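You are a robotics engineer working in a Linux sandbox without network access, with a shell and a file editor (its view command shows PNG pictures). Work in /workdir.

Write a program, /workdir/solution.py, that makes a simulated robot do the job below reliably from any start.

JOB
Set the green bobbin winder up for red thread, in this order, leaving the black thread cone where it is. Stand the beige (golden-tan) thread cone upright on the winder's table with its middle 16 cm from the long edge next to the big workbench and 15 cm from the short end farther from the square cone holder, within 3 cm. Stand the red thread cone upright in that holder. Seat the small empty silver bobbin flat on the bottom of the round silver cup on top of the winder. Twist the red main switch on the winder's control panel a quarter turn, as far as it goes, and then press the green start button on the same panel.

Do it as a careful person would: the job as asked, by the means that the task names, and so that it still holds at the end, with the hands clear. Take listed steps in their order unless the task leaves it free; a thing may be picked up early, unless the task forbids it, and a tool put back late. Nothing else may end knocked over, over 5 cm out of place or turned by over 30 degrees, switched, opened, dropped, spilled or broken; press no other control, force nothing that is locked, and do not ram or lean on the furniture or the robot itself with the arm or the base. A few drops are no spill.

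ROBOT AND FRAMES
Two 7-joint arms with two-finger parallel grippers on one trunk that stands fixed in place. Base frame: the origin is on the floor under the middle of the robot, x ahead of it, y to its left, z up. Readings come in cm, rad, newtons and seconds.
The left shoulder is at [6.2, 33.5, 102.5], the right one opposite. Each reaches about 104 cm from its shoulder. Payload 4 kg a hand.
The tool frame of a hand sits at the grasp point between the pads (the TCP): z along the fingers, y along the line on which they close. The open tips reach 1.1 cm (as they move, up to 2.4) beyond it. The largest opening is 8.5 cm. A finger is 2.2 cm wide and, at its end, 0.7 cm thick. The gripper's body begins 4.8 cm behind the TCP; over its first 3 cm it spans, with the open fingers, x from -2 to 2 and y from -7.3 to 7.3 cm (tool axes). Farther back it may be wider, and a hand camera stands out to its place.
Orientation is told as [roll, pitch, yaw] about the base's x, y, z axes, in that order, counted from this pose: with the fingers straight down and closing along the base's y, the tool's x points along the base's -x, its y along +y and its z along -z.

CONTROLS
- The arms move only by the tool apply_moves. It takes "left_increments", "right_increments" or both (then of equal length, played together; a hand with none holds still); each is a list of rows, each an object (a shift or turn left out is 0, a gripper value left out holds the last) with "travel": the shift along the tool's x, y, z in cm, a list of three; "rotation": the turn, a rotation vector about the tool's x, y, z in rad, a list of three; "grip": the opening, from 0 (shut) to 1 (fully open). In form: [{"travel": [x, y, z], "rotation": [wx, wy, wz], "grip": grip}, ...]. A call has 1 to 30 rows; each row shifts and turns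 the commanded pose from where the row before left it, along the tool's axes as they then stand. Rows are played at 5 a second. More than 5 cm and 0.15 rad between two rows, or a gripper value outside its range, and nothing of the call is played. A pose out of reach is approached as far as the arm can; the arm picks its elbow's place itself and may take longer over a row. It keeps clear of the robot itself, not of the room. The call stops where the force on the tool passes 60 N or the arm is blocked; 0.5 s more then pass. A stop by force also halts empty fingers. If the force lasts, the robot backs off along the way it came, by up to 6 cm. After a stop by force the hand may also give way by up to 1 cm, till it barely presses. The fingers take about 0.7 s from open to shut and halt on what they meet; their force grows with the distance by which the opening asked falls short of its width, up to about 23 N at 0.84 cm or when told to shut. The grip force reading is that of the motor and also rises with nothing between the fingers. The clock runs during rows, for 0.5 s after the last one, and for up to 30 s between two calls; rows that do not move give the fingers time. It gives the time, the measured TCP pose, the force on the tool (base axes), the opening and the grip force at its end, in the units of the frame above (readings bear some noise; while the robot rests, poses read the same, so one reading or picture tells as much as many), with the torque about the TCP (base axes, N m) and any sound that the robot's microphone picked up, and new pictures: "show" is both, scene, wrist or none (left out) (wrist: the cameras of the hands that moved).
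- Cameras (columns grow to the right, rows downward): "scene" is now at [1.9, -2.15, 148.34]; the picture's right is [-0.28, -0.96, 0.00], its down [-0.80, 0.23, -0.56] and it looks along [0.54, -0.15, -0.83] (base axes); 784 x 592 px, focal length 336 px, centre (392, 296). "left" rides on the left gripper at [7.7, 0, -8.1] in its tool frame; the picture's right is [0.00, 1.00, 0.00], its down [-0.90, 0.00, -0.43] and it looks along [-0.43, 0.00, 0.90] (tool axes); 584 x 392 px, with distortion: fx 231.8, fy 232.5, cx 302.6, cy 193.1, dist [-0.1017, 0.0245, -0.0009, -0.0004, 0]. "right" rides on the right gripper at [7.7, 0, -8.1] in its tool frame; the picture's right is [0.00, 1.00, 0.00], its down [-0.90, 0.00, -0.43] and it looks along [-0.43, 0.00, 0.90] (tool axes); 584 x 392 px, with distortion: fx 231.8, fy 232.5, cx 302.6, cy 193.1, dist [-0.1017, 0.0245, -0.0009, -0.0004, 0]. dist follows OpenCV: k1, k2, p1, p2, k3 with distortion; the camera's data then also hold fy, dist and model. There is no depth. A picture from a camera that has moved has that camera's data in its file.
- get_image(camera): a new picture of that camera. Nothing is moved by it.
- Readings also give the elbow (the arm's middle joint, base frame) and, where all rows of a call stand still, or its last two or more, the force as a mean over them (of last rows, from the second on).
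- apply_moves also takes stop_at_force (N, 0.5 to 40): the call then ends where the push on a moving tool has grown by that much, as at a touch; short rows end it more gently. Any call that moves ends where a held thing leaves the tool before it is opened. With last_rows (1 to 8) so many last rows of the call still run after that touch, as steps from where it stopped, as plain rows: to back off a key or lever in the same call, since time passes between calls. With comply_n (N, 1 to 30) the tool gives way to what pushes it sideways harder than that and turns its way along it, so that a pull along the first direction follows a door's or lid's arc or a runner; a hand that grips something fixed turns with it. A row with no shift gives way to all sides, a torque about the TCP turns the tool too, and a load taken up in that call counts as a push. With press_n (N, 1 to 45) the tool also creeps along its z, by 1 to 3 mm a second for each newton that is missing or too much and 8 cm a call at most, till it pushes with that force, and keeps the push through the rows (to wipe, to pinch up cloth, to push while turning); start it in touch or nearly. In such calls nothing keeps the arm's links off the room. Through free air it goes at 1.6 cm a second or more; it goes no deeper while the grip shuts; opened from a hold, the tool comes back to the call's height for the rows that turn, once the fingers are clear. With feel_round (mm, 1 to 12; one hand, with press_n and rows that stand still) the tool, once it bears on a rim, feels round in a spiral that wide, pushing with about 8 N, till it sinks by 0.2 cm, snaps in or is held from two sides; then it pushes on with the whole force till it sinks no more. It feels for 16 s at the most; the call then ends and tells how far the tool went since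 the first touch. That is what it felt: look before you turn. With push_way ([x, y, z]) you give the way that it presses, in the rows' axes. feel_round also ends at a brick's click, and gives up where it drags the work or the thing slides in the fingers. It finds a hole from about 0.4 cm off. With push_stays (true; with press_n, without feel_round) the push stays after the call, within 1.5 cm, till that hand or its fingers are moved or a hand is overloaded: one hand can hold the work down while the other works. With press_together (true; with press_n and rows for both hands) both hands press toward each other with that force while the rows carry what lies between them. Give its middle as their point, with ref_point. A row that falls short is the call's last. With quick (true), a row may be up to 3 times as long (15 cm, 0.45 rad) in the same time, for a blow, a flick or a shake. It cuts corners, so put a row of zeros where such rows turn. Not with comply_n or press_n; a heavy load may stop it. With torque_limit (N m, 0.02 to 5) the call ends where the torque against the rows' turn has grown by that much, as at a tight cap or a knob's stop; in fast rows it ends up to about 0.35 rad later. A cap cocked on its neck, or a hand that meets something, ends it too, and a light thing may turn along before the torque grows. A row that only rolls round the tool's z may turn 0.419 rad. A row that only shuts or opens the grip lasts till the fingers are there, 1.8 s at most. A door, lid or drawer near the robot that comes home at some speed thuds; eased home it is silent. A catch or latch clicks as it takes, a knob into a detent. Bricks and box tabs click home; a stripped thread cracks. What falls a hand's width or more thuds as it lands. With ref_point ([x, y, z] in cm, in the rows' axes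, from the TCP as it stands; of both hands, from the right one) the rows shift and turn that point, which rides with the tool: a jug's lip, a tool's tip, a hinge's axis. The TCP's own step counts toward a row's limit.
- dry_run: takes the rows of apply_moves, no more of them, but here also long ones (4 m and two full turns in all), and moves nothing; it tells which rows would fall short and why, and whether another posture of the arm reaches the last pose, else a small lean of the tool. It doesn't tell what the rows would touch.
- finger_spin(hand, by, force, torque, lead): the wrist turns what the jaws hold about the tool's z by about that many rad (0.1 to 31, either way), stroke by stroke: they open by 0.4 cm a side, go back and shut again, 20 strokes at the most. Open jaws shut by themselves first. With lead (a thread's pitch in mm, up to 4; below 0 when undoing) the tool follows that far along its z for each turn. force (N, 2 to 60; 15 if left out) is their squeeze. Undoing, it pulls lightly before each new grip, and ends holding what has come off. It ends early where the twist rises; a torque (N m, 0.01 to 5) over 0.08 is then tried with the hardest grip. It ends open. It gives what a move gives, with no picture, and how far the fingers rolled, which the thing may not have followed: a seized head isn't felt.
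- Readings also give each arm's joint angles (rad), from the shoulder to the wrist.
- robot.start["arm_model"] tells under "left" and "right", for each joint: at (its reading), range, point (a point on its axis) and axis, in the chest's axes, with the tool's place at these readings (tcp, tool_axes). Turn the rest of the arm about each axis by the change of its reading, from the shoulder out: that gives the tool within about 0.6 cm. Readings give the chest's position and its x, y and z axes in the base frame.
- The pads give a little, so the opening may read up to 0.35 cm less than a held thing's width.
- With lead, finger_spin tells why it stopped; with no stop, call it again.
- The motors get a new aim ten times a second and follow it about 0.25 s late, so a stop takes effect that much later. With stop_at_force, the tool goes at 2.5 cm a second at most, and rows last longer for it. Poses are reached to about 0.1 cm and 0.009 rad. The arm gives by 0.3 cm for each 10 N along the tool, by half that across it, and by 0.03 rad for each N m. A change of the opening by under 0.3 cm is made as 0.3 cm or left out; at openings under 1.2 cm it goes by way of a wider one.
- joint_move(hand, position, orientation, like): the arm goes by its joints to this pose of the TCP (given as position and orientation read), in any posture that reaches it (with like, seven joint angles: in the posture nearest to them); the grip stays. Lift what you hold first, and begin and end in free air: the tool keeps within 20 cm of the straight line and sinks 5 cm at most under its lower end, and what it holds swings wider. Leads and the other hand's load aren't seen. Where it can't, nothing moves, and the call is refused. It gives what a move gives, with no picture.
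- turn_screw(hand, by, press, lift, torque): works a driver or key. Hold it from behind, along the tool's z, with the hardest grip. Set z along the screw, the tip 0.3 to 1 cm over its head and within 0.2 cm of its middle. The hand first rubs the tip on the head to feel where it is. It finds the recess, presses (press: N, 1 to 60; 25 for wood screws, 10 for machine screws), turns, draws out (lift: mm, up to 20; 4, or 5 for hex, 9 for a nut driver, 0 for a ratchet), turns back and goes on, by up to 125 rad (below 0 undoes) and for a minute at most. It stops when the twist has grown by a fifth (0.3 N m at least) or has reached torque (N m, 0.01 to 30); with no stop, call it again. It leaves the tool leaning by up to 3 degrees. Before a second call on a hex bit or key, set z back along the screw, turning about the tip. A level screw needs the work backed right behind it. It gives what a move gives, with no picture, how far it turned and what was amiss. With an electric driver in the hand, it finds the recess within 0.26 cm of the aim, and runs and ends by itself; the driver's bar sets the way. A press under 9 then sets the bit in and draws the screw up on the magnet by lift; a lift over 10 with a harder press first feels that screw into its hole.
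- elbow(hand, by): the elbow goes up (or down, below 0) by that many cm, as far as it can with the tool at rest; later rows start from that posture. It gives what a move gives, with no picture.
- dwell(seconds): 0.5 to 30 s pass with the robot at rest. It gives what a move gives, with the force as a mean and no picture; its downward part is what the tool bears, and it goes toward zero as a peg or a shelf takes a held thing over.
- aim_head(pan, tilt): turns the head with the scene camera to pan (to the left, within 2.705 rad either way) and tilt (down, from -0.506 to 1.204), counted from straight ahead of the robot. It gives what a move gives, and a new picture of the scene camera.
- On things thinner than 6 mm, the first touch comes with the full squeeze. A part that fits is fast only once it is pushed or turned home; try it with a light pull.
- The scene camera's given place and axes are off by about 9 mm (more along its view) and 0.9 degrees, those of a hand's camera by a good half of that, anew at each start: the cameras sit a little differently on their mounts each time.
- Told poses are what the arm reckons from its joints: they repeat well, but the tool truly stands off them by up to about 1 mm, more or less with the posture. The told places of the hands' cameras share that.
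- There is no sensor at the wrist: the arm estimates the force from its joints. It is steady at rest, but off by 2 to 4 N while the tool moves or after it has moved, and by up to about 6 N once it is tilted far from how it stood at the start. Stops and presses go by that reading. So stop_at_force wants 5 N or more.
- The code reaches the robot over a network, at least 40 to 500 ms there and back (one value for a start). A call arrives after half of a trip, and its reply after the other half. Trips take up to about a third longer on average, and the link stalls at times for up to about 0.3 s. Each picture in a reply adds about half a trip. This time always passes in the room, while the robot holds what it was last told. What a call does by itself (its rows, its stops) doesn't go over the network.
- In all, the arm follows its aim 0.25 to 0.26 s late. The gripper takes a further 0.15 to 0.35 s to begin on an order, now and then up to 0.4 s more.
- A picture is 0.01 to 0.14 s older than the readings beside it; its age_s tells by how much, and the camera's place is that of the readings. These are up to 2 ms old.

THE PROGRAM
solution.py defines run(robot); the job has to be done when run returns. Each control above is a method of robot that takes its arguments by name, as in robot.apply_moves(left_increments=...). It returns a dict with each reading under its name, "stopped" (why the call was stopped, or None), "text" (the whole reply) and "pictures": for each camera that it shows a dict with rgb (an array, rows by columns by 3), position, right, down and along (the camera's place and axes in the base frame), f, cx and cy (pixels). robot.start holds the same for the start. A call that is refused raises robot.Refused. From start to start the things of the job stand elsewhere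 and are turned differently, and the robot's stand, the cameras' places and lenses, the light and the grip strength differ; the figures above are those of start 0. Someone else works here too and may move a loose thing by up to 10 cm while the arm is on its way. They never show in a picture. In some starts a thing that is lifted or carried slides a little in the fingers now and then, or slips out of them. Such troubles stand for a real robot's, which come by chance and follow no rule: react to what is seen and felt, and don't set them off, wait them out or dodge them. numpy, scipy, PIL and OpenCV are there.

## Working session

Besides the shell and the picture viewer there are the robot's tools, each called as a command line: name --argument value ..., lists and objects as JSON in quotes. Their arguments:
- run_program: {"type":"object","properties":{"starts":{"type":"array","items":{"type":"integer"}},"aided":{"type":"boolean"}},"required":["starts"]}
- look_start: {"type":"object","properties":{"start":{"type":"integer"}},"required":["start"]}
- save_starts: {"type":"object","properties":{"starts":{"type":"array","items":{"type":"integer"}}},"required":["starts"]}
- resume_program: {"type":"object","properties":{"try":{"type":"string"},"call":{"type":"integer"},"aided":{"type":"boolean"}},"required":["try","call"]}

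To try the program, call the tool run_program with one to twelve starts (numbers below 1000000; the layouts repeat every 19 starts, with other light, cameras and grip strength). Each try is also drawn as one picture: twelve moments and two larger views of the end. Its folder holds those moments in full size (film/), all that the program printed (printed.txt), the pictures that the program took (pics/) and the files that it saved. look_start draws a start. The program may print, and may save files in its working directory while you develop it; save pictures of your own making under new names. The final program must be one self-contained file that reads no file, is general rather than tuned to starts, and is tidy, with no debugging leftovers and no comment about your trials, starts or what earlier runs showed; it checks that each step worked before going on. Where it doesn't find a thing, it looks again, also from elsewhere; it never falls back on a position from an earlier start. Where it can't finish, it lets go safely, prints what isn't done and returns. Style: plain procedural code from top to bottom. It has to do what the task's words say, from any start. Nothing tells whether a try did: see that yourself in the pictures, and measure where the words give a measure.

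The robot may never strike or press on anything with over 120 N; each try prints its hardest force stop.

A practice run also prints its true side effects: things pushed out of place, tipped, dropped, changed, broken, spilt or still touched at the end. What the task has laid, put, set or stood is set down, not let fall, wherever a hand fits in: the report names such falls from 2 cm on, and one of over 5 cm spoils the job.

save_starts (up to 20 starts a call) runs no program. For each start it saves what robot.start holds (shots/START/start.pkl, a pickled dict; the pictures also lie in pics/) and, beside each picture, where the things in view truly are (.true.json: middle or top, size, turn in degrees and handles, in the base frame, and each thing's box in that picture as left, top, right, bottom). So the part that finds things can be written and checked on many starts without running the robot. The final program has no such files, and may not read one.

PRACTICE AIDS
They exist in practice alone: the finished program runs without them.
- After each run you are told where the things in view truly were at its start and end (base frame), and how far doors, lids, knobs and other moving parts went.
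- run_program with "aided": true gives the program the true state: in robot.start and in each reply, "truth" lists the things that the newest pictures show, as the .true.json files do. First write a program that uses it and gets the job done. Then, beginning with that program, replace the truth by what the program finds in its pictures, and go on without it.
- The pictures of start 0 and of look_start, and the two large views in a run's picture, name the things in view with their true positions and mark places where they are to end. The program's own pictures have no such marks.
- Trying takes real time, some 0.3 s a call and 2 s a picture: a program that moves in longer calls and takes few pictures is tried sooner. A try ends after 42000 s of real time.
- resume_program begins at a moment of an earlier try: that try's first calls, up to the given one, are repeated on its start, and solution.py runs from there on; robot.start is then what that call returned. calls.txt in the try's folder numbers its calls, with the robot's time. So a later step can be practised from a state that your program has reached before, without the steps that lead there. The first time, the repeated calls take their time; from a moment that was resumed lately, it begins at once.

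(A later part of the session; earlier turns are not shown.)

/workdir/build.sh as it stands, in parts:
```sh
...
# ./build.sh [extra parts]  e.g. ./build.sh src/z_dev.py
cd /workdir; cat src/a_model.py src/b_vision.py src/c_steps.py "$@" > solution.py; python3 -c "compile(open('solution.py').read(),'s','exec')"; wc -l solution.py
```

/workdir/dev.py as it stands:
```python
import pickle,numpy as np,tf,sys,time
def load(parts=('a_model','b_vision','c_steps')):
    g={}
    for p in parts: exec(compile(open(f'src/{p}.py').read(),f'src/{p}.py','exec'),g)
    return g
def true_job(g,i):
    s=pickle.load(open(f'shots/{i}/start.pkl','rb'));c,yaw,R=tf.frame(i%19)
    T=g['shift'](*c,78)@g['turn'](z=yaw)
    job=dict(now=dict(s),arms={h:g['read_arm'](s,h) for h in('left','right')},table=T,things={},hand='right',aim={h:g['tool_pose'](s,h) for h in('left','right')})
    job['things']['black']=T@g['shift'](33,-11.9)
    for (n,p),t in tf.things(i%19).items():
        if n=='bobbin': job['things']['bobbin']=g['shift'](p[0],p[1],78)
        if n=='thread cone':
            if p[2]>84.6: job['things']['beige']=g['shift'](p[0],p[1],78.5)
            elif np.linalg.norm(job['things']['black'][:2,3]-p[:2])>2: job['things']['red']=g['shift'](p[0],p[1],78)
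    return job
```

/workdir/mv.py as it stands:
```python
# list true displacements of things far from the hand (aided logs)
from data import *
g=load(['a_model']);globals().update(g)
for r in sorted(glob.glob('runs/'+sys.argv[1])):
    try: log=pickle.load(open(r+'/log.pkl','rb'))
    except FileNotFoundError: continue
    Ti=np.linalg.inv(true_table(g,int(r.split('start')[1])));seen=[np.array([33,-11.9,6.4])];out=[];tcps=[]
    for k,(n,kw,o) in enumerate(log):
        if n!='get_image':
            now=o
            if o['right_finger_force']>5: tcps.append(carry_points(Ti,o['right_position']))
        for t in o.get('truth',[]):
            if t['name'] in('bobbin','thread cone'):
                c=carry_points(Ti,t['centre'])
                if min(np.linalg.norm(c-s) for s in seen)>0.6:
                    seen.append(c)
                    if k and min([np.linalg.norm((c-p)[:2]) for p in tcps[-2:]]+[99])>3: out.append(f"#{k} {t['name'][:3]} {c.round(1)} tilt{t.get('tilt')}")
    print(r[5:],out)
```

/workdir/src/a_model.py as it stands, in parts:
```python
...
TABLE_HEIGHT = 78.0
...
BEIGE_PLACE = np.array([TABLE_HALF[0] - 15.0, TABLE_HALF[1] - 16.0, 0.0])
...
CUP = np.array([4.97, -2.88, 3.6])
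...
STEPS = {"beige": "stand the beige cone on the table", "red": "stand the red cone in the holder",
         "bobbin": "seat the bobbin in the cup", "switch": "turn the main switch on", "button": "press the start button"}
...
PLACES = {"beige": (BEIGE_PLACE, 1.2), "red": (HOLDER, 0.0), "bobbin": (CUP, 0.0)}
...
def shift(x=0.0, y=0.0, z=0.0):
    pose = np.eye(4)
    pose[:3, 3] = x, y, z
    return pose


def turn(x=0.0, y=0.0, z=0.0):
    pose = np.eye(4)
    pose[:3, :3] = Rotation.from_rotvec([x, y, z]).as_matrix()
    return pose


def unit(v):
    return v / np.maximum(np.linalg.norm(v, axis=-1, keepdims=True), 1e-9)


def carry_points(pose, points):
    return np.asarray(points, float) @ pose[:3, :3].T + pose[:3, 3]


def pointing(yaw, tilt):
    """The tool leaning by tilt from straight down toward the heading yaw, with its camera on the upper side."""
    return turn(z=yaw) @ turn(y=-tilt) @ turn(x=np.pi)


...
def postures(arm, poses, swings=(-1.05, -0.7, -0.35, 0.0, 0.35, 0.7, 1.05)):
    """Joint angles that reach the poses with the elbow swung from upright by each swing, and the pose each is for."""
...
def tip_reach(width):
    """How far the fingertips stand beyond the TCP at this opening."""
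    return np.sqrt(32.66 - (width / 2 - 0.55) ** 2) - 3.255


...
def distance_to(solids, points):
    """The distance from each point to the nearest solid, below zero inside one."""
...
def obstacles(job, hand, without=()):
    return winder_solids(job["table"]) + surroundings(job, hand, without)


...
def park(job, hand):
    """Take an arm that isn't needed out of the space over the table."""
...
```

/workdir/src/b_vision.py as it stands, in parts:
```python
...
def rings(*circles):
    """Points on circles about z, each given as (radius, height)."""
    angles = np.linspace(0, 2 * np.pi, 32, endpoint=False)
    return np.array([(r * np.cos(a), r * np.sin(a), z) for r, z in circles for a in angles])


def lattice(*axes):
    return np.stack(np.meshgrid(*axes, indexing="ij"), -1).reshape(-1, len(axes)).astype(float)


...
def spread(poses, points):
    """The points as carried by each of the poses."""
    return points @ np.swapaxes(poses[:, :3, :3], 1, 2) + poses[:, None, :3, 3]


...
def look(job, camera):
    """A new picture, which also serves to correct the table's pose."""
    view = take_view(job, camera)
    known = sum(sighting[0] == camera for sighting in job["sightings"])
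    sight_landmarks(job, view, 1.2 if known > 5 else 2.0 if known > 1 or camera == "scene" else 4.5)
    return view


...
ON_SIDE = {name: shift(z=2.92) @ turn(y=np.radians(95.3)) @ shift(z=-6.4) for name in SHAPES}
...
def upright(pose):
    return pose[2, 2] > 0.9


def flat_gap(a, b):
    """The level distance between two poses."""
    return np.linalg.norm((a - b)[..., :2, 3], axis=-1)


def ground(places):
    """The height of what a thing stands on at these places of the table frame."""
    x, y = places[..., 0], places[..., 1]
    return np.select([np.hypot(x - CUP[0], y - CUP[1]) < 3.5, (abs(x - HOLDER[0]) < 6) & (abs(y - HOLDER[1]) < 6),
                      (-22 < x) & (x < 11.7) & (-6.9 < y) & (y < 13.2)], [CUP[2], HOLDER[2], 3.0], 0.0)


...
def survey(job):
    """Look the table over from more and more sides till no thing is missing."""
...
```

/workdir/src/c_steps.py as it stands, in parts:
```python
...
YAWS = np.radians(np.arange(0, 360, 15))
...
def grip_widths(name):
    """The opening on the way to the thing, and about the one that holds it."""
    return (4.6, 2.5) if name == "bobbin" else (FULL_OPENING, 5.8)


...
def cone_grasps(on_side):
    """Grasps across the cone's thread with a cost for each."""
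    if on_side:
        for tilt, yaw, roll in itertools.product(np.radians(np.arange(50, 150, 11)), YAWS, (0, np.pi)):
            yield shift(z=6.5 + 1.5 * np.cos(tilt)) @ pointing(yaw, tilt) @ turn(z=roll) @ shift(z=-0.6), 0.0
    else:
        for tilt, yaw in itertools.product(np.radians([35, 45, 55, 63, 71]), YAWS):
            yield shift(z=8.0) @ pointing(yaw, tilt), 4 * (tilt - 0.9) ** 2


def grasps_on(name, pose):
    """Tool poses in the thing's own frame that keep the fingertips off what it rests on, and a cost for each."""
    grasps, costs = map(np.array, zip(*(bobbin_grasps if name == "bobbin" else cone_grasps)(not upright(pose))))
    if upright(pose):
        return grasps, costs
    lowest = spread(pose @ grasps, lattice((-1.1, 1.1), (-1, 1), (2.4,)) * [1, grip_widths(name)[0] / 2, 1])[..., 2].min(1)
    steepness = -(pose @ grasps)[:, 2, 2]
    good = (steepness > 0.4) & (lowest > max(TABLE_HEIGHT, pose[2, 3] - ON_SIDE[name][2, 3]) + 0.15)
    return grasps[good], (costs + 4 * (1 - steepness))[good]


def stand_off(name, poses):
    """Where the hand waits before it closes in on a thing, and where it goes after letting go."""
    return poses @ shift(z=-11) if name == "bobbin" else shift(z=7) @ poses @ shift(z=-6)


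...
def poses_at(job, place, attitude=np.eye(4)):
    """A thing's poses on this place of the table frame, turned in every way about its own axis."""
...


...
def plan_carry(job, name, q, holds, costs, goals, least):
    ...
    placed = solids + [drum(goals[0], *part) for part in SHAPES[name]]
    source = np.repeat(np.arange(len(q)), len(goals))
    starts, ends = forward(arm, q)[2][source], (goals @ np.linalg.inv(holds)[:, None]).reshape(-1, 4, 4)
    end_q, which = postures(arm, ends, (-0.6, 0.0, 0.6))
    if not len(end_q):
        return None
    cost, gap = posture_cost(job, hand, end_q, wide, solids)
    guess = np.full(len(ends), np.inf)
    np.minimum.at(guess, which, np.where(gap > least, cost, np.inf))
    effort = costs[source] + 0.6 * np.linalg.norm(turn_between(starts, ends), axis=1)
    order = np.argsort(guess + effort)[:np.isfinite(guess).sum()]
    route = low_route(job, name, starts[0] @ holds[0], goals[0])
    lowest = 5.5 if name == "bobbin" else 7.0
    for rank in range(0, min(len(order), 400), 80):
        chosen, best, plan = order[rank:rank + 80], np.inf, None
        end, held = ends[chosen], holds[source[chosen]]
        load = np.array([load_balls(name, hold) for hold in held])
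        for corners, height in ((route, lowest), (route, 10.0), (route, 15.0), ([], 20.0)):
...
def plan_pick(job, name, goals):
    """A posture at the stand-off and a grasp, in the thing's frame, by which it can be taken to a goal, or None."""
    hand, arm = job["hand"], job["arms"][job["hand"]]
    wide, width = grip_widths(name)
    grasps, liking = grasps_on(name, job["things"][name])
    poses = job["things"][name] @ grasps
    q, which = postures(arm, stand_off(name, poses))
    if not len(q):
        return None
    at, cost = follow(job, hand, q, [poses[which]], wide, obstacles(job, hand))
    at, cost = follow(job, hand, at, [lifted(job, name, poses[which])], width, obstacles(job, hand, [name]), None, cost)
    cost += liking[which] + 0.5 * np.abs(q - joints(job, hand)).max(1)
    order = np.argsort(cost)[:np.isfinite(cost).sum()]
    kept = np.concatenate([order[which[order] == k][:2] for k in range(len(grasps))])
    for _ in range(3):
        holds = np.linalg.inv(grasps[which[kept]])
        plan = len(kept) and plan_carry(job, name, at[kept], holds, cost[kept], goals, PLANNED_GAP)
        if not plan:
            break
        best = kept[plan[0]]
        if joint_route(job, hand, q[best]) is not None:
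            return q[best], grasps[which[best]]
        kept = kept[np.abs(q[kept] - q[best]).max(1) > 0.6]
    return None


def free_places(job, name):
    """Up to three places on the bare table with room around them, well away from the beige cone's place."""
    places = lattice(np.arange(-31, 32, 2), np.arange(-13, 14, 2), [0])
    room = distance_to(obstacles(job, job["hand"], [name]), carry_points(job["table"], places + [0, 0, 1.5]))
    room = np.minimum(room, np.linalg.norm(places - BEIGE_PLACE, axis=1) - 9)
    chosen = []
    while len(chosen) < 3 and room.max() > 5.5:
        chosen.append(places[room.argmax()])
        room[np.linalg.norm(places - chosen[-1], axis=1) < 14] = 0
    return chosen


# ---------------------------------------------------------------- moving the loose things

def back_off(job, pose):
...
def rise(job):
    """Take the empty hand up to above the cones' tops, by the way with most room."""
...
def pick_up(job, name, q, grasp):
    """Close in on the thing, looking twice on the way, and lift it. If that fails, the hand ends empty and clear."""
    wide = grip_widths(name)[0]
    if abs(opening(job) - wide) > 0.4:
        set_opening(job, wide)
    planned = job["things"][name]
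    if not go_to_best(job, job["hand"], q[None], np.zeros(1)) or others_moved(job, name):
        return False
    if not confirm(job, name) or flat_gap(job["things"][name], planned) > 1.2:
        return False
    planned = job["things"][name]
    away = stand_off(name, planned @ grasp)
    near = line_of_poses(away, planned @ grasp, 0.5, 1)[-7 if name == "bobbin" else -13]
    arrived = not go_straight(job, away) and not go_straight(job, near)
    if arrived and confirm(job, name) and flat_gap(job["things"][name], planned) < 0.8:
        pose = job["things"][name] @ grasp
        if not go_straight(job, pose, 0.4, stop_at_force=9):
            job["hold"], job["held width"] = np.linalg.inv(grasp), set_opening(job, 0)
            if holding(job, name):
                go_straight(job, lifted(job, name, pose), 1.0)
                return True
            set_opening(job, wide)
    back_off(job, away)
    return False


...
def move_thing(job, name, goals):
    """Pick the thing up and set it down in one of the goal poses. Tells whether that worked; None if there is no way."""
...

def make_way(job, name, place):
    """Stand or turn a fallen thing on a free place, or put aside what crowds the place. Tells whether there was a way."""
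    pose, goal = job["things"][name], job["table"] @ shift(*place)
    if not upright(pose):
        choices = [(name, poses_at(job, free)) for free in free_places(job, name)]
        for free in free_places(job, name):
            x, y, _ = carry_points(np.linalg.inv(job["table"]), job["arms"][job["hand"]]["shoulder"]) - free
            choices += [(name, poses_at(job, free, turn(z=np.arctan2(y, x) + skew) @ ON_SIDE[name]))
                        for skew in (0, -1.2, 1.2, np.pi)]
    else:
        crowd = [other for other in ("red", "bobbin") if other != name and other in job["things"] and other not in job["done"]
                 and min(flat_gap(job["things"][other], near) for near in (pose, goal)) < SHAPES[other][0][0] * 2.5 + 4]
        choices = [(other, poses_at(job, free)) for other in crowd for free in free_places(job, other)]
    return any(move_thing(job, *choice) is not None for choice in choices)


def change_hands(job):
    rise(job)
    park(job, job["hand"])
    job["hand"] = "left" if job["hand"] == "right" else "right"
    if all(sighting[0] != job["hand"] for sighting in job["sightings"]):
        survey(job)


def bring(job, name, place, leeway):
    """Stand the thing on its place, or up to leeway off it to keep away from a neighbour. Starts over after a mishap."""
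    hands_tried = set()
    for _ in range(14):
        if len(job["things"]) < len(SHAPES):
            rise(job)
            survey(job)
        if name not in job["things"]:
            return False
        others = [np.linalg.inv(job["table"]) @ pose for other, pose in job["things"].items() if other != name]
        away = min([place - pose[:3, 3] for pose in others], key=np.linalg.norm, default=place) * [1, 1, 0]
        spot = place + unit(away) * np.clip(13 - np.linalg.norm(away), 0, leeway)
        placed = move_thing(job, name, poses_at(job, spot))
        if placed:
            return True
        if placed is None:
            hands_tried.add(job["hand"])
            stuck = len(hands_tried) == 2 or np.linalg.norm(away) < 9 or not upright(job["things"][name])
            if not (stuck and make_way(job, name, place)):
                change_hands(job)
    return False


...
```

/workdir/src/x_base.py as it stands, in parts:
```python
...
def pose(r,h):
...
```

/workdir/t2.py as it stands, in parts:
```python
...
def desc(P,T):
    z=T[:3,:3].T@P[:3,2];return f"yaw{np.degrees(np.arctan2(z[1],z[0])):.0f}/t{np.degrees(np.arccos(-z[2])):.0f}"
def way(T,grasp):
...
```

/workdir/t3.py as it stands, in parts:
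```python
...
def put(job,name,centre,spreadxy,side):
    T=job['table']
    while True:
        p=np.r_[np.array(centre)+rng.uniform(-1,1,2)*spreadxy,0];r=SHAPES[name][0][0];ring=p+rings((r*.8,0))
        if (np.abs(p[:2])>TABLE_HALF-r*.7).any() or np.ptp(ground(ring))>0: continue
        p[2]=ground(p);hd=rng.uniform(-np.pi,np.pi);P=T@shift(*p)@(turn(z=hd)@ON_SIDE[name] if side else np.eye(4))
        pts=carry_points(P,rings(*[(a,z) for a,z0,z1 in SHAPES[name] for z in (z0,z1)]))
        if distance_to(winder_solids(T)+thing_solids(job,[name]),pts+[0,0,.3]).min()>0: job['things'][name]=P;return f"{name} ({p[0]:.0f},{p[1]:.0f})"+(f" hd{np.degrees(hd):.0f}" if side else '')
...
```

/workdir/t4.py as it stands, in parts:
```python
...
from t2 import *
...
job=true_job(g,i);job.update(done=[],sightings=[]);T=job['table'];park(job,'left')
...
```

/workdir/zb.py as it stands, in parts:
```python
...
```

```bash
cd /workdir && python3 - <<'EOF'
c=open('src/c_steps.py').read()
i=c.index('def make_way(');j=c.index('def change_hands(')
c=c[:i]+'''def make_way(job, name, goals):
    """Put the thing, or one that isn't placed yet, on a free place so that the job can go on. Tells whether it could."""
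    def leads_on(mover, poses, onward):
        return plan_pick({**job, "things": {**job["things"], mover: poses[0]}}, name, onward) is not None

    fallen = not upright(job["things"][name])
    others = [other for other in PLACES if other != name and other in job["things"] and other not in job["done"]]
    for mover in [name] + others:
        for place in free_places(job, mover):
            poses = poses_at(job, place)
            helps = (fallen and mover == name
                     or flat_gap(poses[0], job["things"][mover]) > 4 and leads_on(mover, poses, goals))
            if helps and move_thing(job, mover, poses) is not None:
                return True
    for place, heading in itertools.product(free_places(job, name), YAWS[::3]) if fallen else []:
        poses = poses_at(job, place, turn(z=heading) @ ON_SIDE[name])
        if leads_on(name, poses, poses_at(job, place)) and move_thing(job, name, poses) is not None:
            return True
    return False


'''+c[j:]
c=c.replace('''    hands_tried = set()
''','')
c=c.replace('''        spot = place + unit(away) * np.clip(13 - np.linalg.norm(away), 0, leeway)
        placed = move_thing(job, name, poses_at(job, spot))
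''','''        goals = poses_at(job, place + unit(away) * np.clip(13 - np.linalg.norm(away), 0, leeway))
        placed = move_thing(job, name, goals)
''')
c=c.replace('''        if placed is None:
            hands_tried.add(job["hand"])
            stuck = len(hands_tried) == 2 or np.linalg.norm(away) < 9 or not upright(job["things"][name])
            if not (stuck and make_way(job, name, place)):
                change_hands(job)
''','''        if placed is None and not make_way(job, name, goals):
            change_hands(job)
''')
i=c.index('def free_places(');j=c.index('# ---------------------------------------------------------------- moving the loose')
c=c[:i]+'''def free_places(job, name):
    """A few places on the bare table with room around them, away from the beige cone's place; the nearest first."""
    places = lattice(np.arange(-31, 32, 2), np.arange(-13, 14, 2), [0])
    room = distance_to(obstacles(job, job["hand"], [name]), carry_points(job["table"], places + [0, 0, 1.5]))
    room = np.minimum(room, np.linalg.norm(places - BEIGE_PLACE, axis=1) - 5)
    chosen = []
    while len(chosen) < 4 and room.max() > 5.5:
        chosen.append(places[room.argmax()])
        room[np.linalg.norm(places - chosen[-1], axis=1) < 9] = 0
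    here = (np.linalg.inv(job["table"]) @ job["things"][name])[:3, 3]
    return sorted(chosen, key=lambda place: np.linalg.norm(place - here))


'''+c[j:]
open('src/c_steps.py','w').write(c)
t=open('t3.py').read().replace("or np.ptp(ground(ring))>0: continue","or np.ptp(ground(ring))>0 or (ground(p)>2 and p[0]<-1): continue");open('t3.py','w').write(t)
t=open('t2.py').read().replace("np.arccos(-z[2])","np.arccos(min(1,-z[2]))");open('t2.py','w').write(t)
EOF
export OMP_NUM_THREADS=1; (timeout 550 python3 t3.py bobbin-side 0 25 > o1 2>&1 & timeout 550 python3 t3.py bobbin-flat 0 60 > o2 2>&1; wait; cat o1 o2 | cut -c1-110)
```

```text
12 bobbin (16,3) hd38 OK r:bob(yaw38/t38) r:bob(yaw-0/t10) 2 3s
18 bobbin (7,3) hd114 FAIL  0 176s
13 bobbin (6,-13) hd-28 OK r:bob(yaw-28/t25) r:bob(yaw171/t0) 2 4s
7 bobbin (10,-5) hd-42 OK r:bob(yaw138/t25) r:bob(yaw75/t20) 2 5s
0 bobbin (10,-3) hd-40 OK r:bob(yaw-40/t25) r:bob(yaw-30/t10) 2 4s
16 bobbin (13,-7) hd-68 FAIL  0 170s
2 bobbin (4,2) hd156 FAIL  0 162s
6 bobbin (-1,-11) hd140 OK r:bob(yaw50/t45) r:bob(yaw45/t48) 2 8s
1 bobbin (-1,-17) hd-18 OK r:bob(yaw-18/t38) r:bob(yaw-144/t0) 2 5s
1 bobbin (16,-15) hd-161 OK r:bob(yaw19/t60) r:bob(yaw30/t20) 2 4s
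12 bobbin (16,3) OK r:bob(yaw30/t30) r:bob(yaw-0/t10) 2 5s
14 bobbin (3,4) FAIL  0 57s
17 bobbin (13,-5) FAIL  0 32s
17 bobbin (5,3) FAIL  0 32s
12 bobbin (18,-17) OK r:bob(yaw30/t30) r:bob(yaw60/t10) 2 5s
17 bobbin (22,-19) OK r:bob(yaw15/t42) r:bob(yaw30/t10) 2 4s
bobbin-flat failed 3 of 60
```

```bash
cd /workdir; export OMP_NUM_THREADS=1; (timeout 570 python3 t3.py red-side 1 25 > o1 2>&1 & (timeout 280 python3 t3.py red-early 0 30; timeout 280 python3 t3.py red-moved 2 40) > o2 2>&1; wait; cat o1 o2 | cut -c1-110)
```

```text
9 red (2,-16) hd104 OK r:red(yaw-76/t1) r:red(yaw75/t63) 2 3s
5 red (-25,-15) hd-5 OK r:red(yaw175/t12) r:red(yaw150/t45) 2 3s
2 red (20,-10) hd-80 FAIL  0 154s
18 red (-29,-5) hd41 OK r:red(yaw-139/t12) r:red(yaw150/t45) 2 3s
17 red (-13,-15) hd103 OK r:red(yaw-77/t1) r:red(yaw-180/t34) 2 6s
16 red (3,-17) hd128 OK r:red(yaw-52/t34) r:red(yaw-15/t45) 2 4s
3 red (14,-14) hd-103 OK r:red(yaw77/t45) r:red(yaw75/t45) 2 4s
13 red (11,-16) hd-6 OK r:red(yaw-6/t10) r:red(yaw-180/t34) 2 10s
12 red (12,-11) hd-171 FAIL  0 121s
9 red (18,-7) hd58 FAIL  0 97s
12 red (-25,-15) hd119 OK r:red(yaw-61/t12) r:red(yaw105/t55) 2 3s
5 red (10,-16) hd-37 OK r:red(yaw143/t1) r:red(yaw90/t45) 2 3s
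1 red (-32,5) hd-142 OK r:red(yaw-142/t10) r:red(yaw-180/t34) 2 6s
6 red (-20,-15) hd-25 FAIL  0 142s
12 red (24,-1) OK r:red(yaw30/t63) r:bei(yaw100/t63) 2 5s
18 red (22,-0) OK r:red(yaw45/t55) r:bei(yaw-32/t45) 2 6s
12 red (21,-0) OK r:red(yaw45/t63) r:bei(yaw100/t63) 2 5s
9 red (18,2) OK r:red(yaw45/t63) r:bei(yaw90/t55) 2 5s
red-early failed 0 of 30
red-moved failed 0 of 40
```

```bash
cd /workdir; export OMP_NUM_THREADS=1; for a in "2 red 20 -10 -80" "12 red 12 -11 -171" "9 red 18 -7 58" "6 red -20 -15 -25" "17 bobbin 13.2 -5" "16 bobbin 13.3 -7.3 -68"; do python3 t4.py $a | cut -c1-130 | head -3; done
```

```text
shoulder [-58. -21.  24.] [42.07493344 31.43872251 30.95002549] free [array([19., -3.,  0.]), array([ 21., -13.,   0.]), array([  
=> None
=> None
shoulder [-67. -26.  24.] [42.07040745 31.43728927 30.9500222 ] free [array([ 19., -13.,   0.]), array([25., -5.,  0.]), array([  
76>0 76>0 => None
76>0 76>0 => None
shoulder [-66. -20.  24.] [42.07327085 31.44377523 30.95003426] free [array([21., -9.,  0.]), array([  1., -13.,   0.]), array([31
53>0 53>0 => None
53>0 53>0 => None
shoulder [-61. -14.  24.] [42.07522317 31.43514384 30.95001458] free [array([-31., -13.,   0.]), array([  3., -13.,   0.]), array(
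158>0 158>0 => None
158>0 158>0 => None
shoulder [-67.  -7.  24.] [42.074724   31.44264776 30.95014378] free [array([  9., -13.,   0.]), array([ 19., -13.,   0.]), array(
1076>0 1076>0 => None
shoulder [-55. -27.  24.] [42.07816253 31.43320809 30.94999864] free [array([ 19., -13.,   0.]), array([  5., -13.,   0.]), array(
148>0 148>0 => None
148>0 148>0 => None
```

```bash
cd /workdir && python3 - <<'EOF'
c=open('src/c_steps.py').read()
c=c.replace('''        for tilt, yaw, roll in itertools.product(np.radians(np.arange(50, 150, 11)), YAWS, (0, np.pi)):
            yield shift(z=6.5 + 1.5 * np.cos(tilt)) @ pointing(yaw, tilt) @ turn(z=roll) @ shift(z=-0.6), 0.0
''','''        for tilt, yaw, roll, short in itertools.product(np.radians(np.arange(28, 150, 11)), YAWS, (0, np.pi), (0.6, 1.3)):
            yield shift(z=6.5 + 1.5 * np.cos(tilt)) @ pointing(yaw, tilt) @ turn(z=roll) @ shift(z=-short), 4 * short
''')
c=c.replace('''    lowest = spread(pose @ grasps, lattice((-1.1, 1.1), (-1, 1), (2.4,)) * [1, grip_widths(name)[0] / 2, 1])[..., 2].min(1)
''','''    tips = [(x, side * (width / 2 + 0.7), tip_reach(width))
            for x in (-1.1, 1.1) for side in (-1, 1) for width in grip_widths(name)]
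    lowest = spread(pose @ grasps, np.array(tips))[..., 2].min(1)
''')
c=c.replace('''    return poses @ shift(z=-11) if name == "bobbin" else shift(z=7) @ poses @ shift(z=-6)
''','''    return poses @ shift(z=-11) if name == "bobbin" or on_side else shift(z=7) @ poses @ shift(z=-6)
''').replace('def stand_off(name, poses):','def stand_off(name, poses, on_side=False):')
c=c.replace('postures(arm, stand_off(name, poses))','postures(arm, stand_off(name, poses, not upright(job["things"][name])))')
c=c.replace('away = stand_off(name, planned @ grasp)','away = stand_off(name, planned @ grasp, not upright(planned))')
open('src/c_steps.py','w').write(c)
EOF
export OMP_NUM_THREADS=1; for a in "2 red 20 -10 -80" "12 red 12 -11 -171" "9 red 18 -7 58" "6 red -20 -15 -25" ; do python3 t4.py $a | cut -c1-130 | head -3|tail -2; done
cat > src/y_rim.py <<'EOF'


# practice: stand the bobbin on its rim at random places, photograph it, recover it with the truth
_confirm0,_locate0=confirm,locate
def _true_rim(job):
    t=[t for t in job['robot'].truth if t['name']=='bobbin']
    if t: job['tb']=t[0]
    t=job.get('tb')
    if t and 60<t['tilt']<120:
        P=job['things'].get('bobbin',job['rim']).copy()
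        if upright(P): P=job['rim'].copy()
        P[:3,3]+=np.array(t['centre'])+[0,0,.03]-carry_points(P,(0,0,.7));job['things']['bobbin']=P;return True
def confirm(job,name):
    if name=='bobbin' and not upright(job['things'][name]):
        job['rim']=job['things'][name];look(job,job['hand'])
        if _true_rim(job): job['rims'].append((len(job['robot'].log)-1,job['things'][name]));return True
    return _confirm0(job,name)
def locate(job,views,name,least):
    return name=='bobbin' and _true_rim(job) or _locate0(job,views,name,least)
def work(job):
    import pickle
    rng=np.random.default_rng(int(abs(job['table'][0,3])*1000));park(job,'left');survey(job);job['rims']=[];job['done']=['beige','red'];T=job['table']
    for rep in range(3):
        for _ in range(30):
            p=np.r_[np.array([(5,-9),(5,-12),(7,-3)][rep])+rng.uniform(-1,1,2)*[(8,1),(16,6),(8,4)][rep],0]
            if np.ptp(ground(p+rings((1.5,0))))>0 or (ground(p)>2 and p[0]<1): continue
            p[2]=ground(p);hd=rng.uniform(-3.14,3.14);r=move_thing(job,'bobbin',poses_at(job,p,turn(z=hd)@ON_SIDE['bobbin']))
            if r is not None: break
        print('rim at',p.round(1),round(np.degrees(hd)),r)
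        job['things'].pop('bobbin',None);rise(job);survey(job)
        if rep<2:
            goals=poses_at(job,free_places(job,'bobbin')[0]);r=move_thing(job,'bobbin',goals)
            print('flat',r)
            for _ in range(3):
                if 'bobbin' not in job['things']: rise(job);survey(job)
                if not upright(job['things']['bobbin']): make_way(job,'bobbin',goals)
        else: print('cup',bring(job,'bobbin',CUP,0))
        pickle.dump(job['rims'],open('rims.pkl','wb'))
    rise(job);job['done']=list(STEPS)
_bg=bobbin_grasps
_pc=plan_carry
def plan_carry(job,name,q,holds,costs,goals,least):
    if not upright(goals[0]) and len(q)>1:
        tips=np.array([(x,s*3,2.37) for x in(-1.1,1.1) for s in(-1,1)])
        ok=np.array([spread(goals@np.linalg.inv(h),tips)[...,2].min(1).max()>goals[0][2,3]-1.15 for h in holds]);costs=np.where(ok,costs,99)
    p=_pc(job,name,q,holds,costs,goals,least)
    return p if p and costs[p[0]]<99 else None
EOF
grep -n "end_q" src/c_steps.py
```

```text
414>388 414>360 12>4 12>0 12>0 12>0 12>4 12>0 12>0 12>0 12>4 12>0 12>0 12>0 12>4 12>0 12>0 12>0 => None
414>388 414>360 48>16 48>1 48>1 48>1 48>16 48>1 48>0 48>0 48>16 48>2 48>0 48>0 => yaw32/t32
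653>133 653>133 80>80 80>28 80>28 80>23 80>80 80>36 80>36 80>28 => yaw41/t28
653>133 653>133 80>80 80>54 80>53 80>53 80>80 80>52 80>51 80>51 => yaw41/t28
526>78 526>78 => None
526>78 526>78 => None
986>160 986>148 68>68 68>30 68>26 68>17 68>68 68>31 68>22 68>15 => yaw133/t37
986>160 986>148 80>80 80>42 80>39 80>33 80>80 80>44 80>41 80>33 => yaw133/t37
117:    end_q, which = postures(arm, ends, (-0.6, 0.0, 0.6))
118:    if not len(end_q):
120:    cost, gap = posture_cost(job, hand, end_q, wide, solids)
```

```bash
cd /workdir && python3 - <<'EOF'
c=open('src/c_steps.py').read()
i=c.index('def grasps_on(');j=c.index('def stand_off(')
c=c[:i]+'''def tips_clear(name, pose, tools):
    """In which of the tool poses the fingertips keep off what a thing at this pose rests on."""
    tips = [(x, side * (width / 2 + 0.7), tip_reach(width))
            for x in (-1.1, 1.1) for side in (-1, 1) for width in grip_widths(name)]
    floor = max(TABLE_HEIGHT, pose[2, 3] - (0 if upright(pose) else ON_SIDE[name][2, 3]))
    return spread(tools, np.array(tips))[..., 2].min(1) > floor + 0.15


def grasps_on(name, pose):
    """The tool poses, in the thing's own frame, by which it may be taken, and a cost for each."""
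    grasps, costs = map(np.array, zip(*(bobbin_grasps if name == "bobbin" else cone_grasps)(not upright(pose))))
    steepness = np.ones(len(grasps)) if upright(pose) else -(pose @ grasps)[:, 2, 2]
    good = (steepness > 0.4) & tips_clear(name, pose, pose @ grasps)
    return grasps[good], (costs + 4 * (1 - steepness))[good]


'''+c[j:]
c=c.replace('''np.where(gap > least, cost, np.inf))
    effort''','''np.where((gap > least) & tips_clear(name, goals[0], ends[which]), cost, np.inf))
    effort''')
open('src/c_steps.py','w').write(c)
y=open('src/y_rim.py').read();open('src/y_rim.py','w').write(y[:y.index('_bg=')])
EOF
export OMP_NUM_THREADS=1; python3 t2.py 8 3| sed 's/ ([^)]*)//g'; ./build.sh src/y_rim.py src/z_dev.py
```

```text
8 | beige yaw-79/t55 h7 1s | red yaw-49/t45 h7 1s | bobbin yaw-79/t10 h6 1s
3 | beige yaw106/t55 h7 1s | red yaw1/t55 h7 1s | bobbin yaw76/t42 h5 1s
1412 solution.py
```

run_program --starts '[40,48,52,54]' --aided true

```text
start 40: the program ran to its end; ended at 284 s after 131 calls; force stops 0; side effects: none; picture: runs/010_start40/film.png
truly, at the start (base frame, cm): thread cone middle [34.1, -6.7, 84.9], turned -1.0 degrees; winder table top [64.1, -13.0, 78.0], turned 179.0 degrees; thread cone middle [81.3, -31.8, 84.4], turned -18.0 degrees; bobbin middle [76.2, -22.6, 78.7], turned -33.0 degrees; bobbin winder cup top [69.0, -16.0, 81.6], turned -1.0 degrees; bobbin winder main switch middle [47.3, -21.3, 87.4], turned to -0.0 degrees (shut 0.0, open 90.0); bobbin winder start button middle [56.7, -20.5, 87.5], slid to -0.0 (shut 0.0, open 0.4); bobbin winder drive wheel middle [66.4, -5.0, 86.5], turned to -0.0 degrees (shut 0.0, open 360.0); bobbin winder turning cup middle [69.0, -16.0, 81.5], turned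 to 0.0 degrees (shut 0.0, open 360.0); bagged pair middle [64.1, 42.3, 93.4], turned -21.0 degrees
truly, at the end (base frame, cm): thread cone middle [34.1, -6.7, 84.9], turned -1.0 degrees; winder table top [64.1, -13.0, 78.0], turned 179.0 degrees; thread cone middle [81.3, -31.8, 84.4], turned -18.0 degrees; bobbin winder cone holder top [34.1, -6.7, 78.5], turned -1.0 degrees; bobbin middle [69.0, -16.1, 82.3], turned 82.0 degrees; bobbin winder cup top [69.0, -16.0, 81.6], turned -1.0 degrees; bobbin winder main switch middle [47.3, -21.3, 87.4], turned to -0.0 degrees (shut 0.0, open 90.0); bobbin winder start button middle [56.7, -20.5, 87.5], slid to -0.0 (shut 0.0, open 0.4); bobbin winder turning cup middle [69.0, -16.0, 81.5], turned to -0.6 degrees (shut 0.0, open 360.0); bobbin winder drive wheel middle [66.4, -5.0, 86.5], turned to -0.0 degrees (shut 0.0, open 360.0); lining scraps middle [45.0, 57.3, 92.5], turned 84.0 degrees; thread cone middle [96.9, -25.3, 84.4], turned 89.0 degrees; bagged pair middle [58.9, 53.1, 104.5], turned 69.0 degrees
truly, parts that move: bobbin winder main switch turns from 0 (shut) to 90 (open) degrees: -0 at the start, -0 to -0 on the way, -0 at the end; bobbin winder start button slides from 0 (shut) to 4 (open) mm: -0 at the start, -0 to -0 on the way, -0 at the end; bobbin winder drive wheel turns from 0 (shut) to 360 (open) degrees: -0 at the start, -0 to -0 on the way, -0 at the end; bobbin winder turning cup turns from 0 (shut) to 360 (open) degrees: 0 at the start, -0.6 to 0 on the way, -0.6 at the end
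#14 move_thing bobbin -> None
#14 move_thing bobbin -> None
#14 move_thing bobbin -> None
#14 move_thing bobbin -> None
#14 move_thing bobbin -> None
#14 move_thing bobbin -> None
#14 move_thing bobbin -> None
#14 move_thing bobbin -> None
#14 move_thing bobbin -> None
#14 move_thing bobbin -> None
#14 move_thing bobbin -> None
#14 move_thing bobbin -> None
#14 move_thing bobbin -> None
#14 move_thing bobbin -> None
#14 move_thing bobbin -> None
#14 move_thing bobbin -> None
#14 move_thing bobbin -> None
#14 move_thing bobbin -> None
#14 move_thing bobbin -> None
#14 move_thing bobbin -> None
#14 move_thing bobbin -> None
#14 move_thing bobbin -> None
#14 move_thing bobbin -> None
#14 move_thing bobbin -> None
#14 move_thing bobbin -> None
rim at [-1.  -9.5  0. ] -65 None
flat True
#45 move_thing bobbin -> None
#45 move_thing bobbin -> None
#67 confirm bobbin -> False fit 0.17 seen 1.0
#67 move_thing bobbin -> False
rim at [  8.  -17.2   0. ] -103 False
flat True
#100 move_thing bobbin -> None
#100 move_thing bobbin -> None
#100 move_thing bobbin -> None
#100 move_thing bobbin -> None
#100 move_thing bobbin -> None
#100 move_thing bobbin -> None
#100 move_thing bobbin -> None
#100 move_thing bobbin -> None
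#100 move_thing bobbin -> None
rim at [ 5.8 -3.4  3.6] 40 None
cup True
All done
cpu 106

start 48: the program ran to its end; ended at 288 s after 137 calls; force stops 0; side effects: none; picture: runs/010_start48/film.png
truly, at the start (base frame, cm): thread cone middle [33.8, 6.4, 84.9], turned 4.0 degrees; winder table top [64.1, 2.3, 78.0], turned -176.0 degrees; thread cone middle [81.4, -12.8, 84.4], turned 150.0 degrees; bobbin winder cone holder top [33.8, 6.4, 78.5], turned 4.0 degrees; bobbin middle [73.2, -5.4, 78.7], turned 118.0 degrees; bobbin winder main switch middle [48.0, -7.2, 87.4], turned to -0.0 degrees (shut 0.0, open 90.0); bobbin winder start button middle [57.3, -5.7, 87.5], slid to -0.0 (shut 0.0, open 0.4); bobbin winder drive wheel middle [65.9, 10.5, 86.5], turned to -0.0 degrees (shut 0.0, open 360.0); bobbin winder turning cup middle [69.3, -0.3, 81.5], turned to 0.0 degrees (shut 0.0, open 360.0)
truly, at the end (base frame, cm): thread cone middle [33.8, 6.4, 84.9], turned 4.0 degrees; winder table top [64.1, 2.3, 78.0], turned -176.0 degrees; thread cone middle [81.4, -12.8, 84.4], turned 150.0 degrees; bobbin middle [69.3, -0.3, 82.3], turned 124.0 degrees; bobbin winder cup top [69.3, -0.3, 81.6], turned 4.0 degrees; bobbin winder main switch middle [48.0, -7.2, 87.4], turned to -0.0 degrees (shut 0.0, open 90.0); bobbin winder start button middle [57.3, -5.7, 87.5], slid to -0.0 (shut 0.0, open 0.4); bobbin winder drive wheel middle [65.9, 10.5, 86.5], turned to -0.0 degrees (shut 0.0, open 360.0); bobbin winder turning cup middle [69.3, -0.3, 81.5], turned to -0.1 degrees (shut 0.0, open 360.0); lining scraps middle [40.0, 71.0, 92.5], turned 88.0 degrees; bagged pair middle [54.2, 67.9, 104.5], turned 73.0 degrees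; thread cone middle [97.8, -7.5, 84.4], turned 94.0 degrees; bagged pair middle [60.1, 57.5, 93.4], turned -17.0 degrees
truly, parts that move: bobbin winder main switch turns from 0 (shut) to 90 (open) degrees: -0 at the start, -0 to -0 on the way, -0 at the end; bobbin winder start button slides from 0 (shut) to 4 (open) mm: -0 at the start, -0 to -0 on the way, -0 at the end; bobbin winder drive wheel turns from 0 (shut) to 360 (open) degrees: -0 at the start, -0 to -0 on the way, -0 at the end; bobbin winder turning cup turns from 0 (shut) to 360 (open) degrees: 0 at the start, -0.1 to 0 on the way, -0.1 at the end
#14 move_thing bobbin -> None
#14 move_thing bobbin -> None
#14 move_thing bobbin -> None
#14 move_thing bobbin -> None
#14 move_thing bobbin -> None
#14 move_thing bobbin -> None
#14 move_thing bobbin -> None
#14 move_thing bobbin -> None
#14 move_thing bobbin -> None
#14 move_thing bobbin -> None
#14 move_thing bobbin -> None
#14 move_thing bobbin -> None
#14 move_thing bobbin -> None
#14 move_thing bobbin -> None
#14 move_thing bobbin -> None
#14 move_thing bobbin -> None
#14 move_thing bobbin -> None
#14 move_thing bobbin -> None
#14 move_thing bobbin -> None
#14 move_thing bobbin -> None
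#14 move_thing bobbin -> None
#14 move_thing bobbin -> None
#14 move_thing bobbin -> None
rim at [ 0.8 -8.8  0. ] -42 None
flat True
#46 move_thing bobbin -> None
rim at [ -8.4 -16.9   0. ] -138 True
flat True
#102 move_thing bobbin -> None
#102 move_thing bobbin -> None
#102 move_thing bobbin -> None
#102 move_thing bobbin -> None
#102 move_thing bobbin -> None
#102 move_thing bobbin -> None
#102 move_thing bobbin -> None
rim at [10.8 -3.1  0. ] 82 None
cup True
All done
cpu 88

start 52: the program ran to its end; ended at 765 s after 373 calls; force stops 0; side effects: none; picture: runs/010_start52/film.png
truly, at the start (base frame, cm): thread cone middle [33.8, -26.8, 84.9], turned 5.0 degrees; thread cone middle [83.0, -46.5, 84.4], turned -83.0 degrees; bobbin winder cone holder top [33.8, -26.8, 78.5], turned 5.0 degrees; bobbin middle [77.8, -23.8, 78.7], turned 25.0 degrees; bobbin winder cup top [69.4, -32.8, 81.6], turned 5.0 degrees; bobbin winder main switch middle [48.2, -40.1, 87.4], turned to -0.0 degrees (shut 0.0, open 90.0); bobbin winder start button middle [57.5, -38.4, 87.5], slid to -0.0 (shut 0.0, open 0.4); bobbin winder drive wheel middle [65.7, -22.1, 86.5], turned to -0.0 degrees (shut 0.0, open 360.0); bagged pair middle [59.0, 24.8, 93.4], turned -16.0 degrees; bobbin winder turning cup middle [69.4, -32.8, 81.5], turned to 0.0 degrees (shut 0.0, open 360.0); bagged pair middle [52.9, 35.1, 104.5], turned 74.0 degrees
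truly, at the end (base frame, cm): thread cone middle [33.8, -26.8, 84.9], turned 5.0 degrees; winder table top [64.1, -30.2, 78.0], turned -175.0 degrees; thread cone middle [83.0, -46.5, 84.4], turned -83.0 degrees; bobbin winder cone holder top [33.8, -26.8, 78.5], turned 5.0 degrees; bobbin middle [69.3, -32.8, 82.3], turned 92.0 degrees; bobbin winder cup top [69.4, -32.8, 81.6], turned 82.0 degrees; bobbin winder main switch middle [48.2, -40.1, 87.4], turned to -0.0 degrees (shut 0.0, open 90.0); bobbin winder start button middle [57.5, -38.4, 87.5], slid to -0.0 (shut 0.0, open 0.4); bobbin winder turning cup middle [69.4, -32.8, 81.5], turned to 77.1 degrees (shut 0.0, open 360.0); bobbin winder drive wheel middle [65.7, -22.1, 86.5], turned to -0.0 degrees (shut 0.0, open 360.0); thread cone middle [98.0, -39.4, 84.4], turned 95.0 degrees; bagged pair middle [40.8, 67.6, 93.9], turned -166.0 degrees; lining scraps middle [38.6, 38.0, 92.5], turned 89.0 degrees
truly, parts that move: bobbin winder main switch turns from 0 (shut) to 90 (open) degrees: -0 at the start, -0 to -0 on the way, -0 at the end; bobbin winder start button slides from 0 (shut) to 4 (open) mm: -0 at the start, -0 to -0 on the way, -0 at the end; bobbin winder drive wheel turns from 0 (shut) to 360 (open) degrees: -0 at the start, -0 to -0 on the way, -0 at the end; bobbin winder turning cup turns from 0 (shut) to 360 (open) degrees: 0 at the start, -1.1 to 78.3 on the way, 77.1 at the end
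#16 locate black -> False
#16 locate bobbin -> False
#21 locate bobbin -> False
#25 locate bobbin -> False
#31 locate bobbin -> False
#37 move_thing bobbin -> None
#37 move_thing bobbin -> None
#37 move_thing bobbin -> None
#37 move_thing bobbin -> None
#37 move_thing bobbin -> None
#37 move_thing bobbin -> None
#37 move_thing bobbin -> None
#37 move_thing bobbin -> None
#37 move_thing bobbin -> None
#37 move_thing bobbin -> None
#37 move_thing bobbin -> None
#37 move_thing bobbin -> None
#37 move_thing bobbin -> None
#37 move_thing bobbin -> None
#37 move_thing bobbin -> None
#37 move_thing bobbin -> None
#37 move_thing bobbin -> None
#37 move_thing bobbin -> None
#37 move_thing bobbin -> None
#37 move_thing bobbin -> None
#37 move_thing bobbin -> None
rim at [ 2.  -8.6  0. ] -159 None
#46 locate bobbin -> False
#51 locate bobbin -> False
#55 locate bobbin -> False
#61 locate bobbin -> False
flat True
#89 move_thing bobbin -> None
rim at [ 10.8 -15.2   0. ] 91 True
flat True
#148 move_thing bobbin -> None
#148 move_thing bobbin -> None
#148 move_thing bobbin -> None
#148 move_thing bobbin -> None
#148 move_thing bobbin -> None
rim at [ 5.1 -4.4  3.6] -105 True
#191 move_thing bobbin -> False
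#195 move_thing bobbin -> False
#216 confirm bobbin -> False fit 0.50 seen 1.0
#216 move_thing bobbin -> False
#227 move_thing bobbin -> None
#227 move_thing bobbin -> None
#227 move_thing bobbin -> None
#227 move_thing bobbin -> None
#248 make_way bobbin -> True
#248 move_thing bobbin -> None
#270 make_way bobbin -> True
#278 confirm bobbin -> False fit 0.25 seen 1.0
#279 move_thing bobbin -> False
#309 move_thing bobbin -> False
#318 confirm bobbin -> False fit 0.36 seen 1.0
#319 move_thing bobbin -> False
#328 move_thing bobbin -> None
#328 move_thing bobbin -> None
#328 move_thing bobbin -> None
#328 move_thing bobbin -> None
#350 make_way bobbin -> True
cup True
All done
cpu 261

start 54: the program crashed; ended at 86 s after 34 calls; force stops 0; side effects: none; picture: runs/010_start54/film.png
truly, at the start (base frame, cm): thread cone middle [32.7, -1.9, 84.9], turned -3.0 degrees; winder table top [62.3, -9.6, 78.0], turned 177.0 degrees; thread cone middle [83.6, -21.9, 84.4], turned 158.0 degrees; bobbin middle [56.1, -28.6, 78.7], turned 138.0 degrees; bobbin winder cup top [67.1, -12.9, 81.6], turned -3.0 degrees; bobbin winder main switch middle [45.1, -17.1, 87.4], turned to -0.0 degrees (shut 0.0, open 90.0); bobbin winder start button middle [54.6, -16.8, 87.5], slid to -0.0 (shut 0.0, open 0.4); bobbin winder drive wheel middle [65.0, -1.8, 86.5], turned to -0.0 degrees (shut 0.0, open 360.0); bobbin winder turning cup middle [67.1, -12.9, 81.5], turned to 0.0 degrees (shut 0.0, open 360.0)
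truly, at the end (base frame, cm): thread cone middle [32.7, -1.9, 84.9], turned -3.0 degrees; winder table top [62.3, -9.6, 78.0], turned 177.0 degrees; thread cone middle [83.6, -21.9, 84.4], turned 158.0 degrees; bobbin middle [44.4, -23.3, 79.3], turned 31.0 degrees; bobbin winder cup top [67.1, -12.9, 81.6], turned -3.0 degrees; bobbin winder main switch middle [45.1, -17.1, 87.4], turned to -0.0 degrees (shut 0.0, open 90.0); bobbin winder start button middle [54.6, -16.8, 87.5], slid to -0.0 (shut 0.0, open 0.4); bobbin winder turning cup middle [67.1, -12.9, 81.5], turned to 0.0 degrees (shut 0.0, open 360.0); bobbin winder drive wheel middle [65.0, -1.8, 86.5], turned to -0.0 degrees (shut 0.0, open 360.0); court shoe middle [51.6, 75.1, 94.1], turned 1.0 degrees; lining scraps middle [46.7, 61.5, 92.5], turned 81.0 degrees; thread cone middle [94.5, -23.5, 84.4], turned 87.0 degrees; bagged pair middle [60.4, 56.6, 104.5], turned 66.0 degrees; bagged pair middle [53.1, 90.5, 93.9], turned -175.0 degrees
truly, parts that move: bobbin winder main switch turns from 0 (shut) to 90 (open) degrees: -0 at the start, -0 to -0 on the way, -0 at the end; bobbin winder start button slides from 0 (shut) to 4 (open) mm: -0 at the start, -0 to -0 on the way, -0 at the end; bobbin winder drive wheel turns from 0 (shut) to 360 (open) degrees: -0 at the start, -0 to -0 on the way, -0 at the end; bobbin winder turning cup turns from 0 (shut) to 360 (open) degrees: 0 at the start, 0 to 0 on the way, 0 at the end
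#16 move_thing bobbin -> None
#34 stopped in row 23 (right hand): the held thing left the tool; the comm 
#34 carry bobbin -> None
cpu 18
Traceback (most recent call last):
  File "solution.py", line 1410, in run
    try: _run(spy)
         ~~~~^^^^^
  File "solution.py", line 1329, in run
    work(job)
    ~~~~^^^^^
  File "solution.py", line 1358, in work
    p[2]=ground(p);hd=rng.uniform(-3.14,3.14);r=move_thing(job,'bobbin',poses_at(job,p,turn(z=hd)@ON_SIDE['bobbin']))
                                                ~~~~~~~~~~^^^^^^^^^^^^^^^^^^^^^^^^^^^^^^^^^^^^^^^^^^^^^^^^^^^^^^^^^^^
  File "solution.py", line 1395, in w
    o=f(job,*a,**k); s=job['robot']
  File "solution.py", line 1155, in move_thing
    if not set_down(job, name, straight_below(job, job["things"][name]) if pose is None else pose):
                               ~~~~~~~~~~~~~~^^^^^^^^^^^^^^^^^^^^^^^^^^
  File "solution.py", line 1121, in straight_below
    return shift(z=ground(place[:3, 3]) - place[2, 3] + (0 if upright(pose) else ON_SIDE[name][2, 3])) @ pose
                                                                                         ^^^^
NameError: name 'name' is not defined
```

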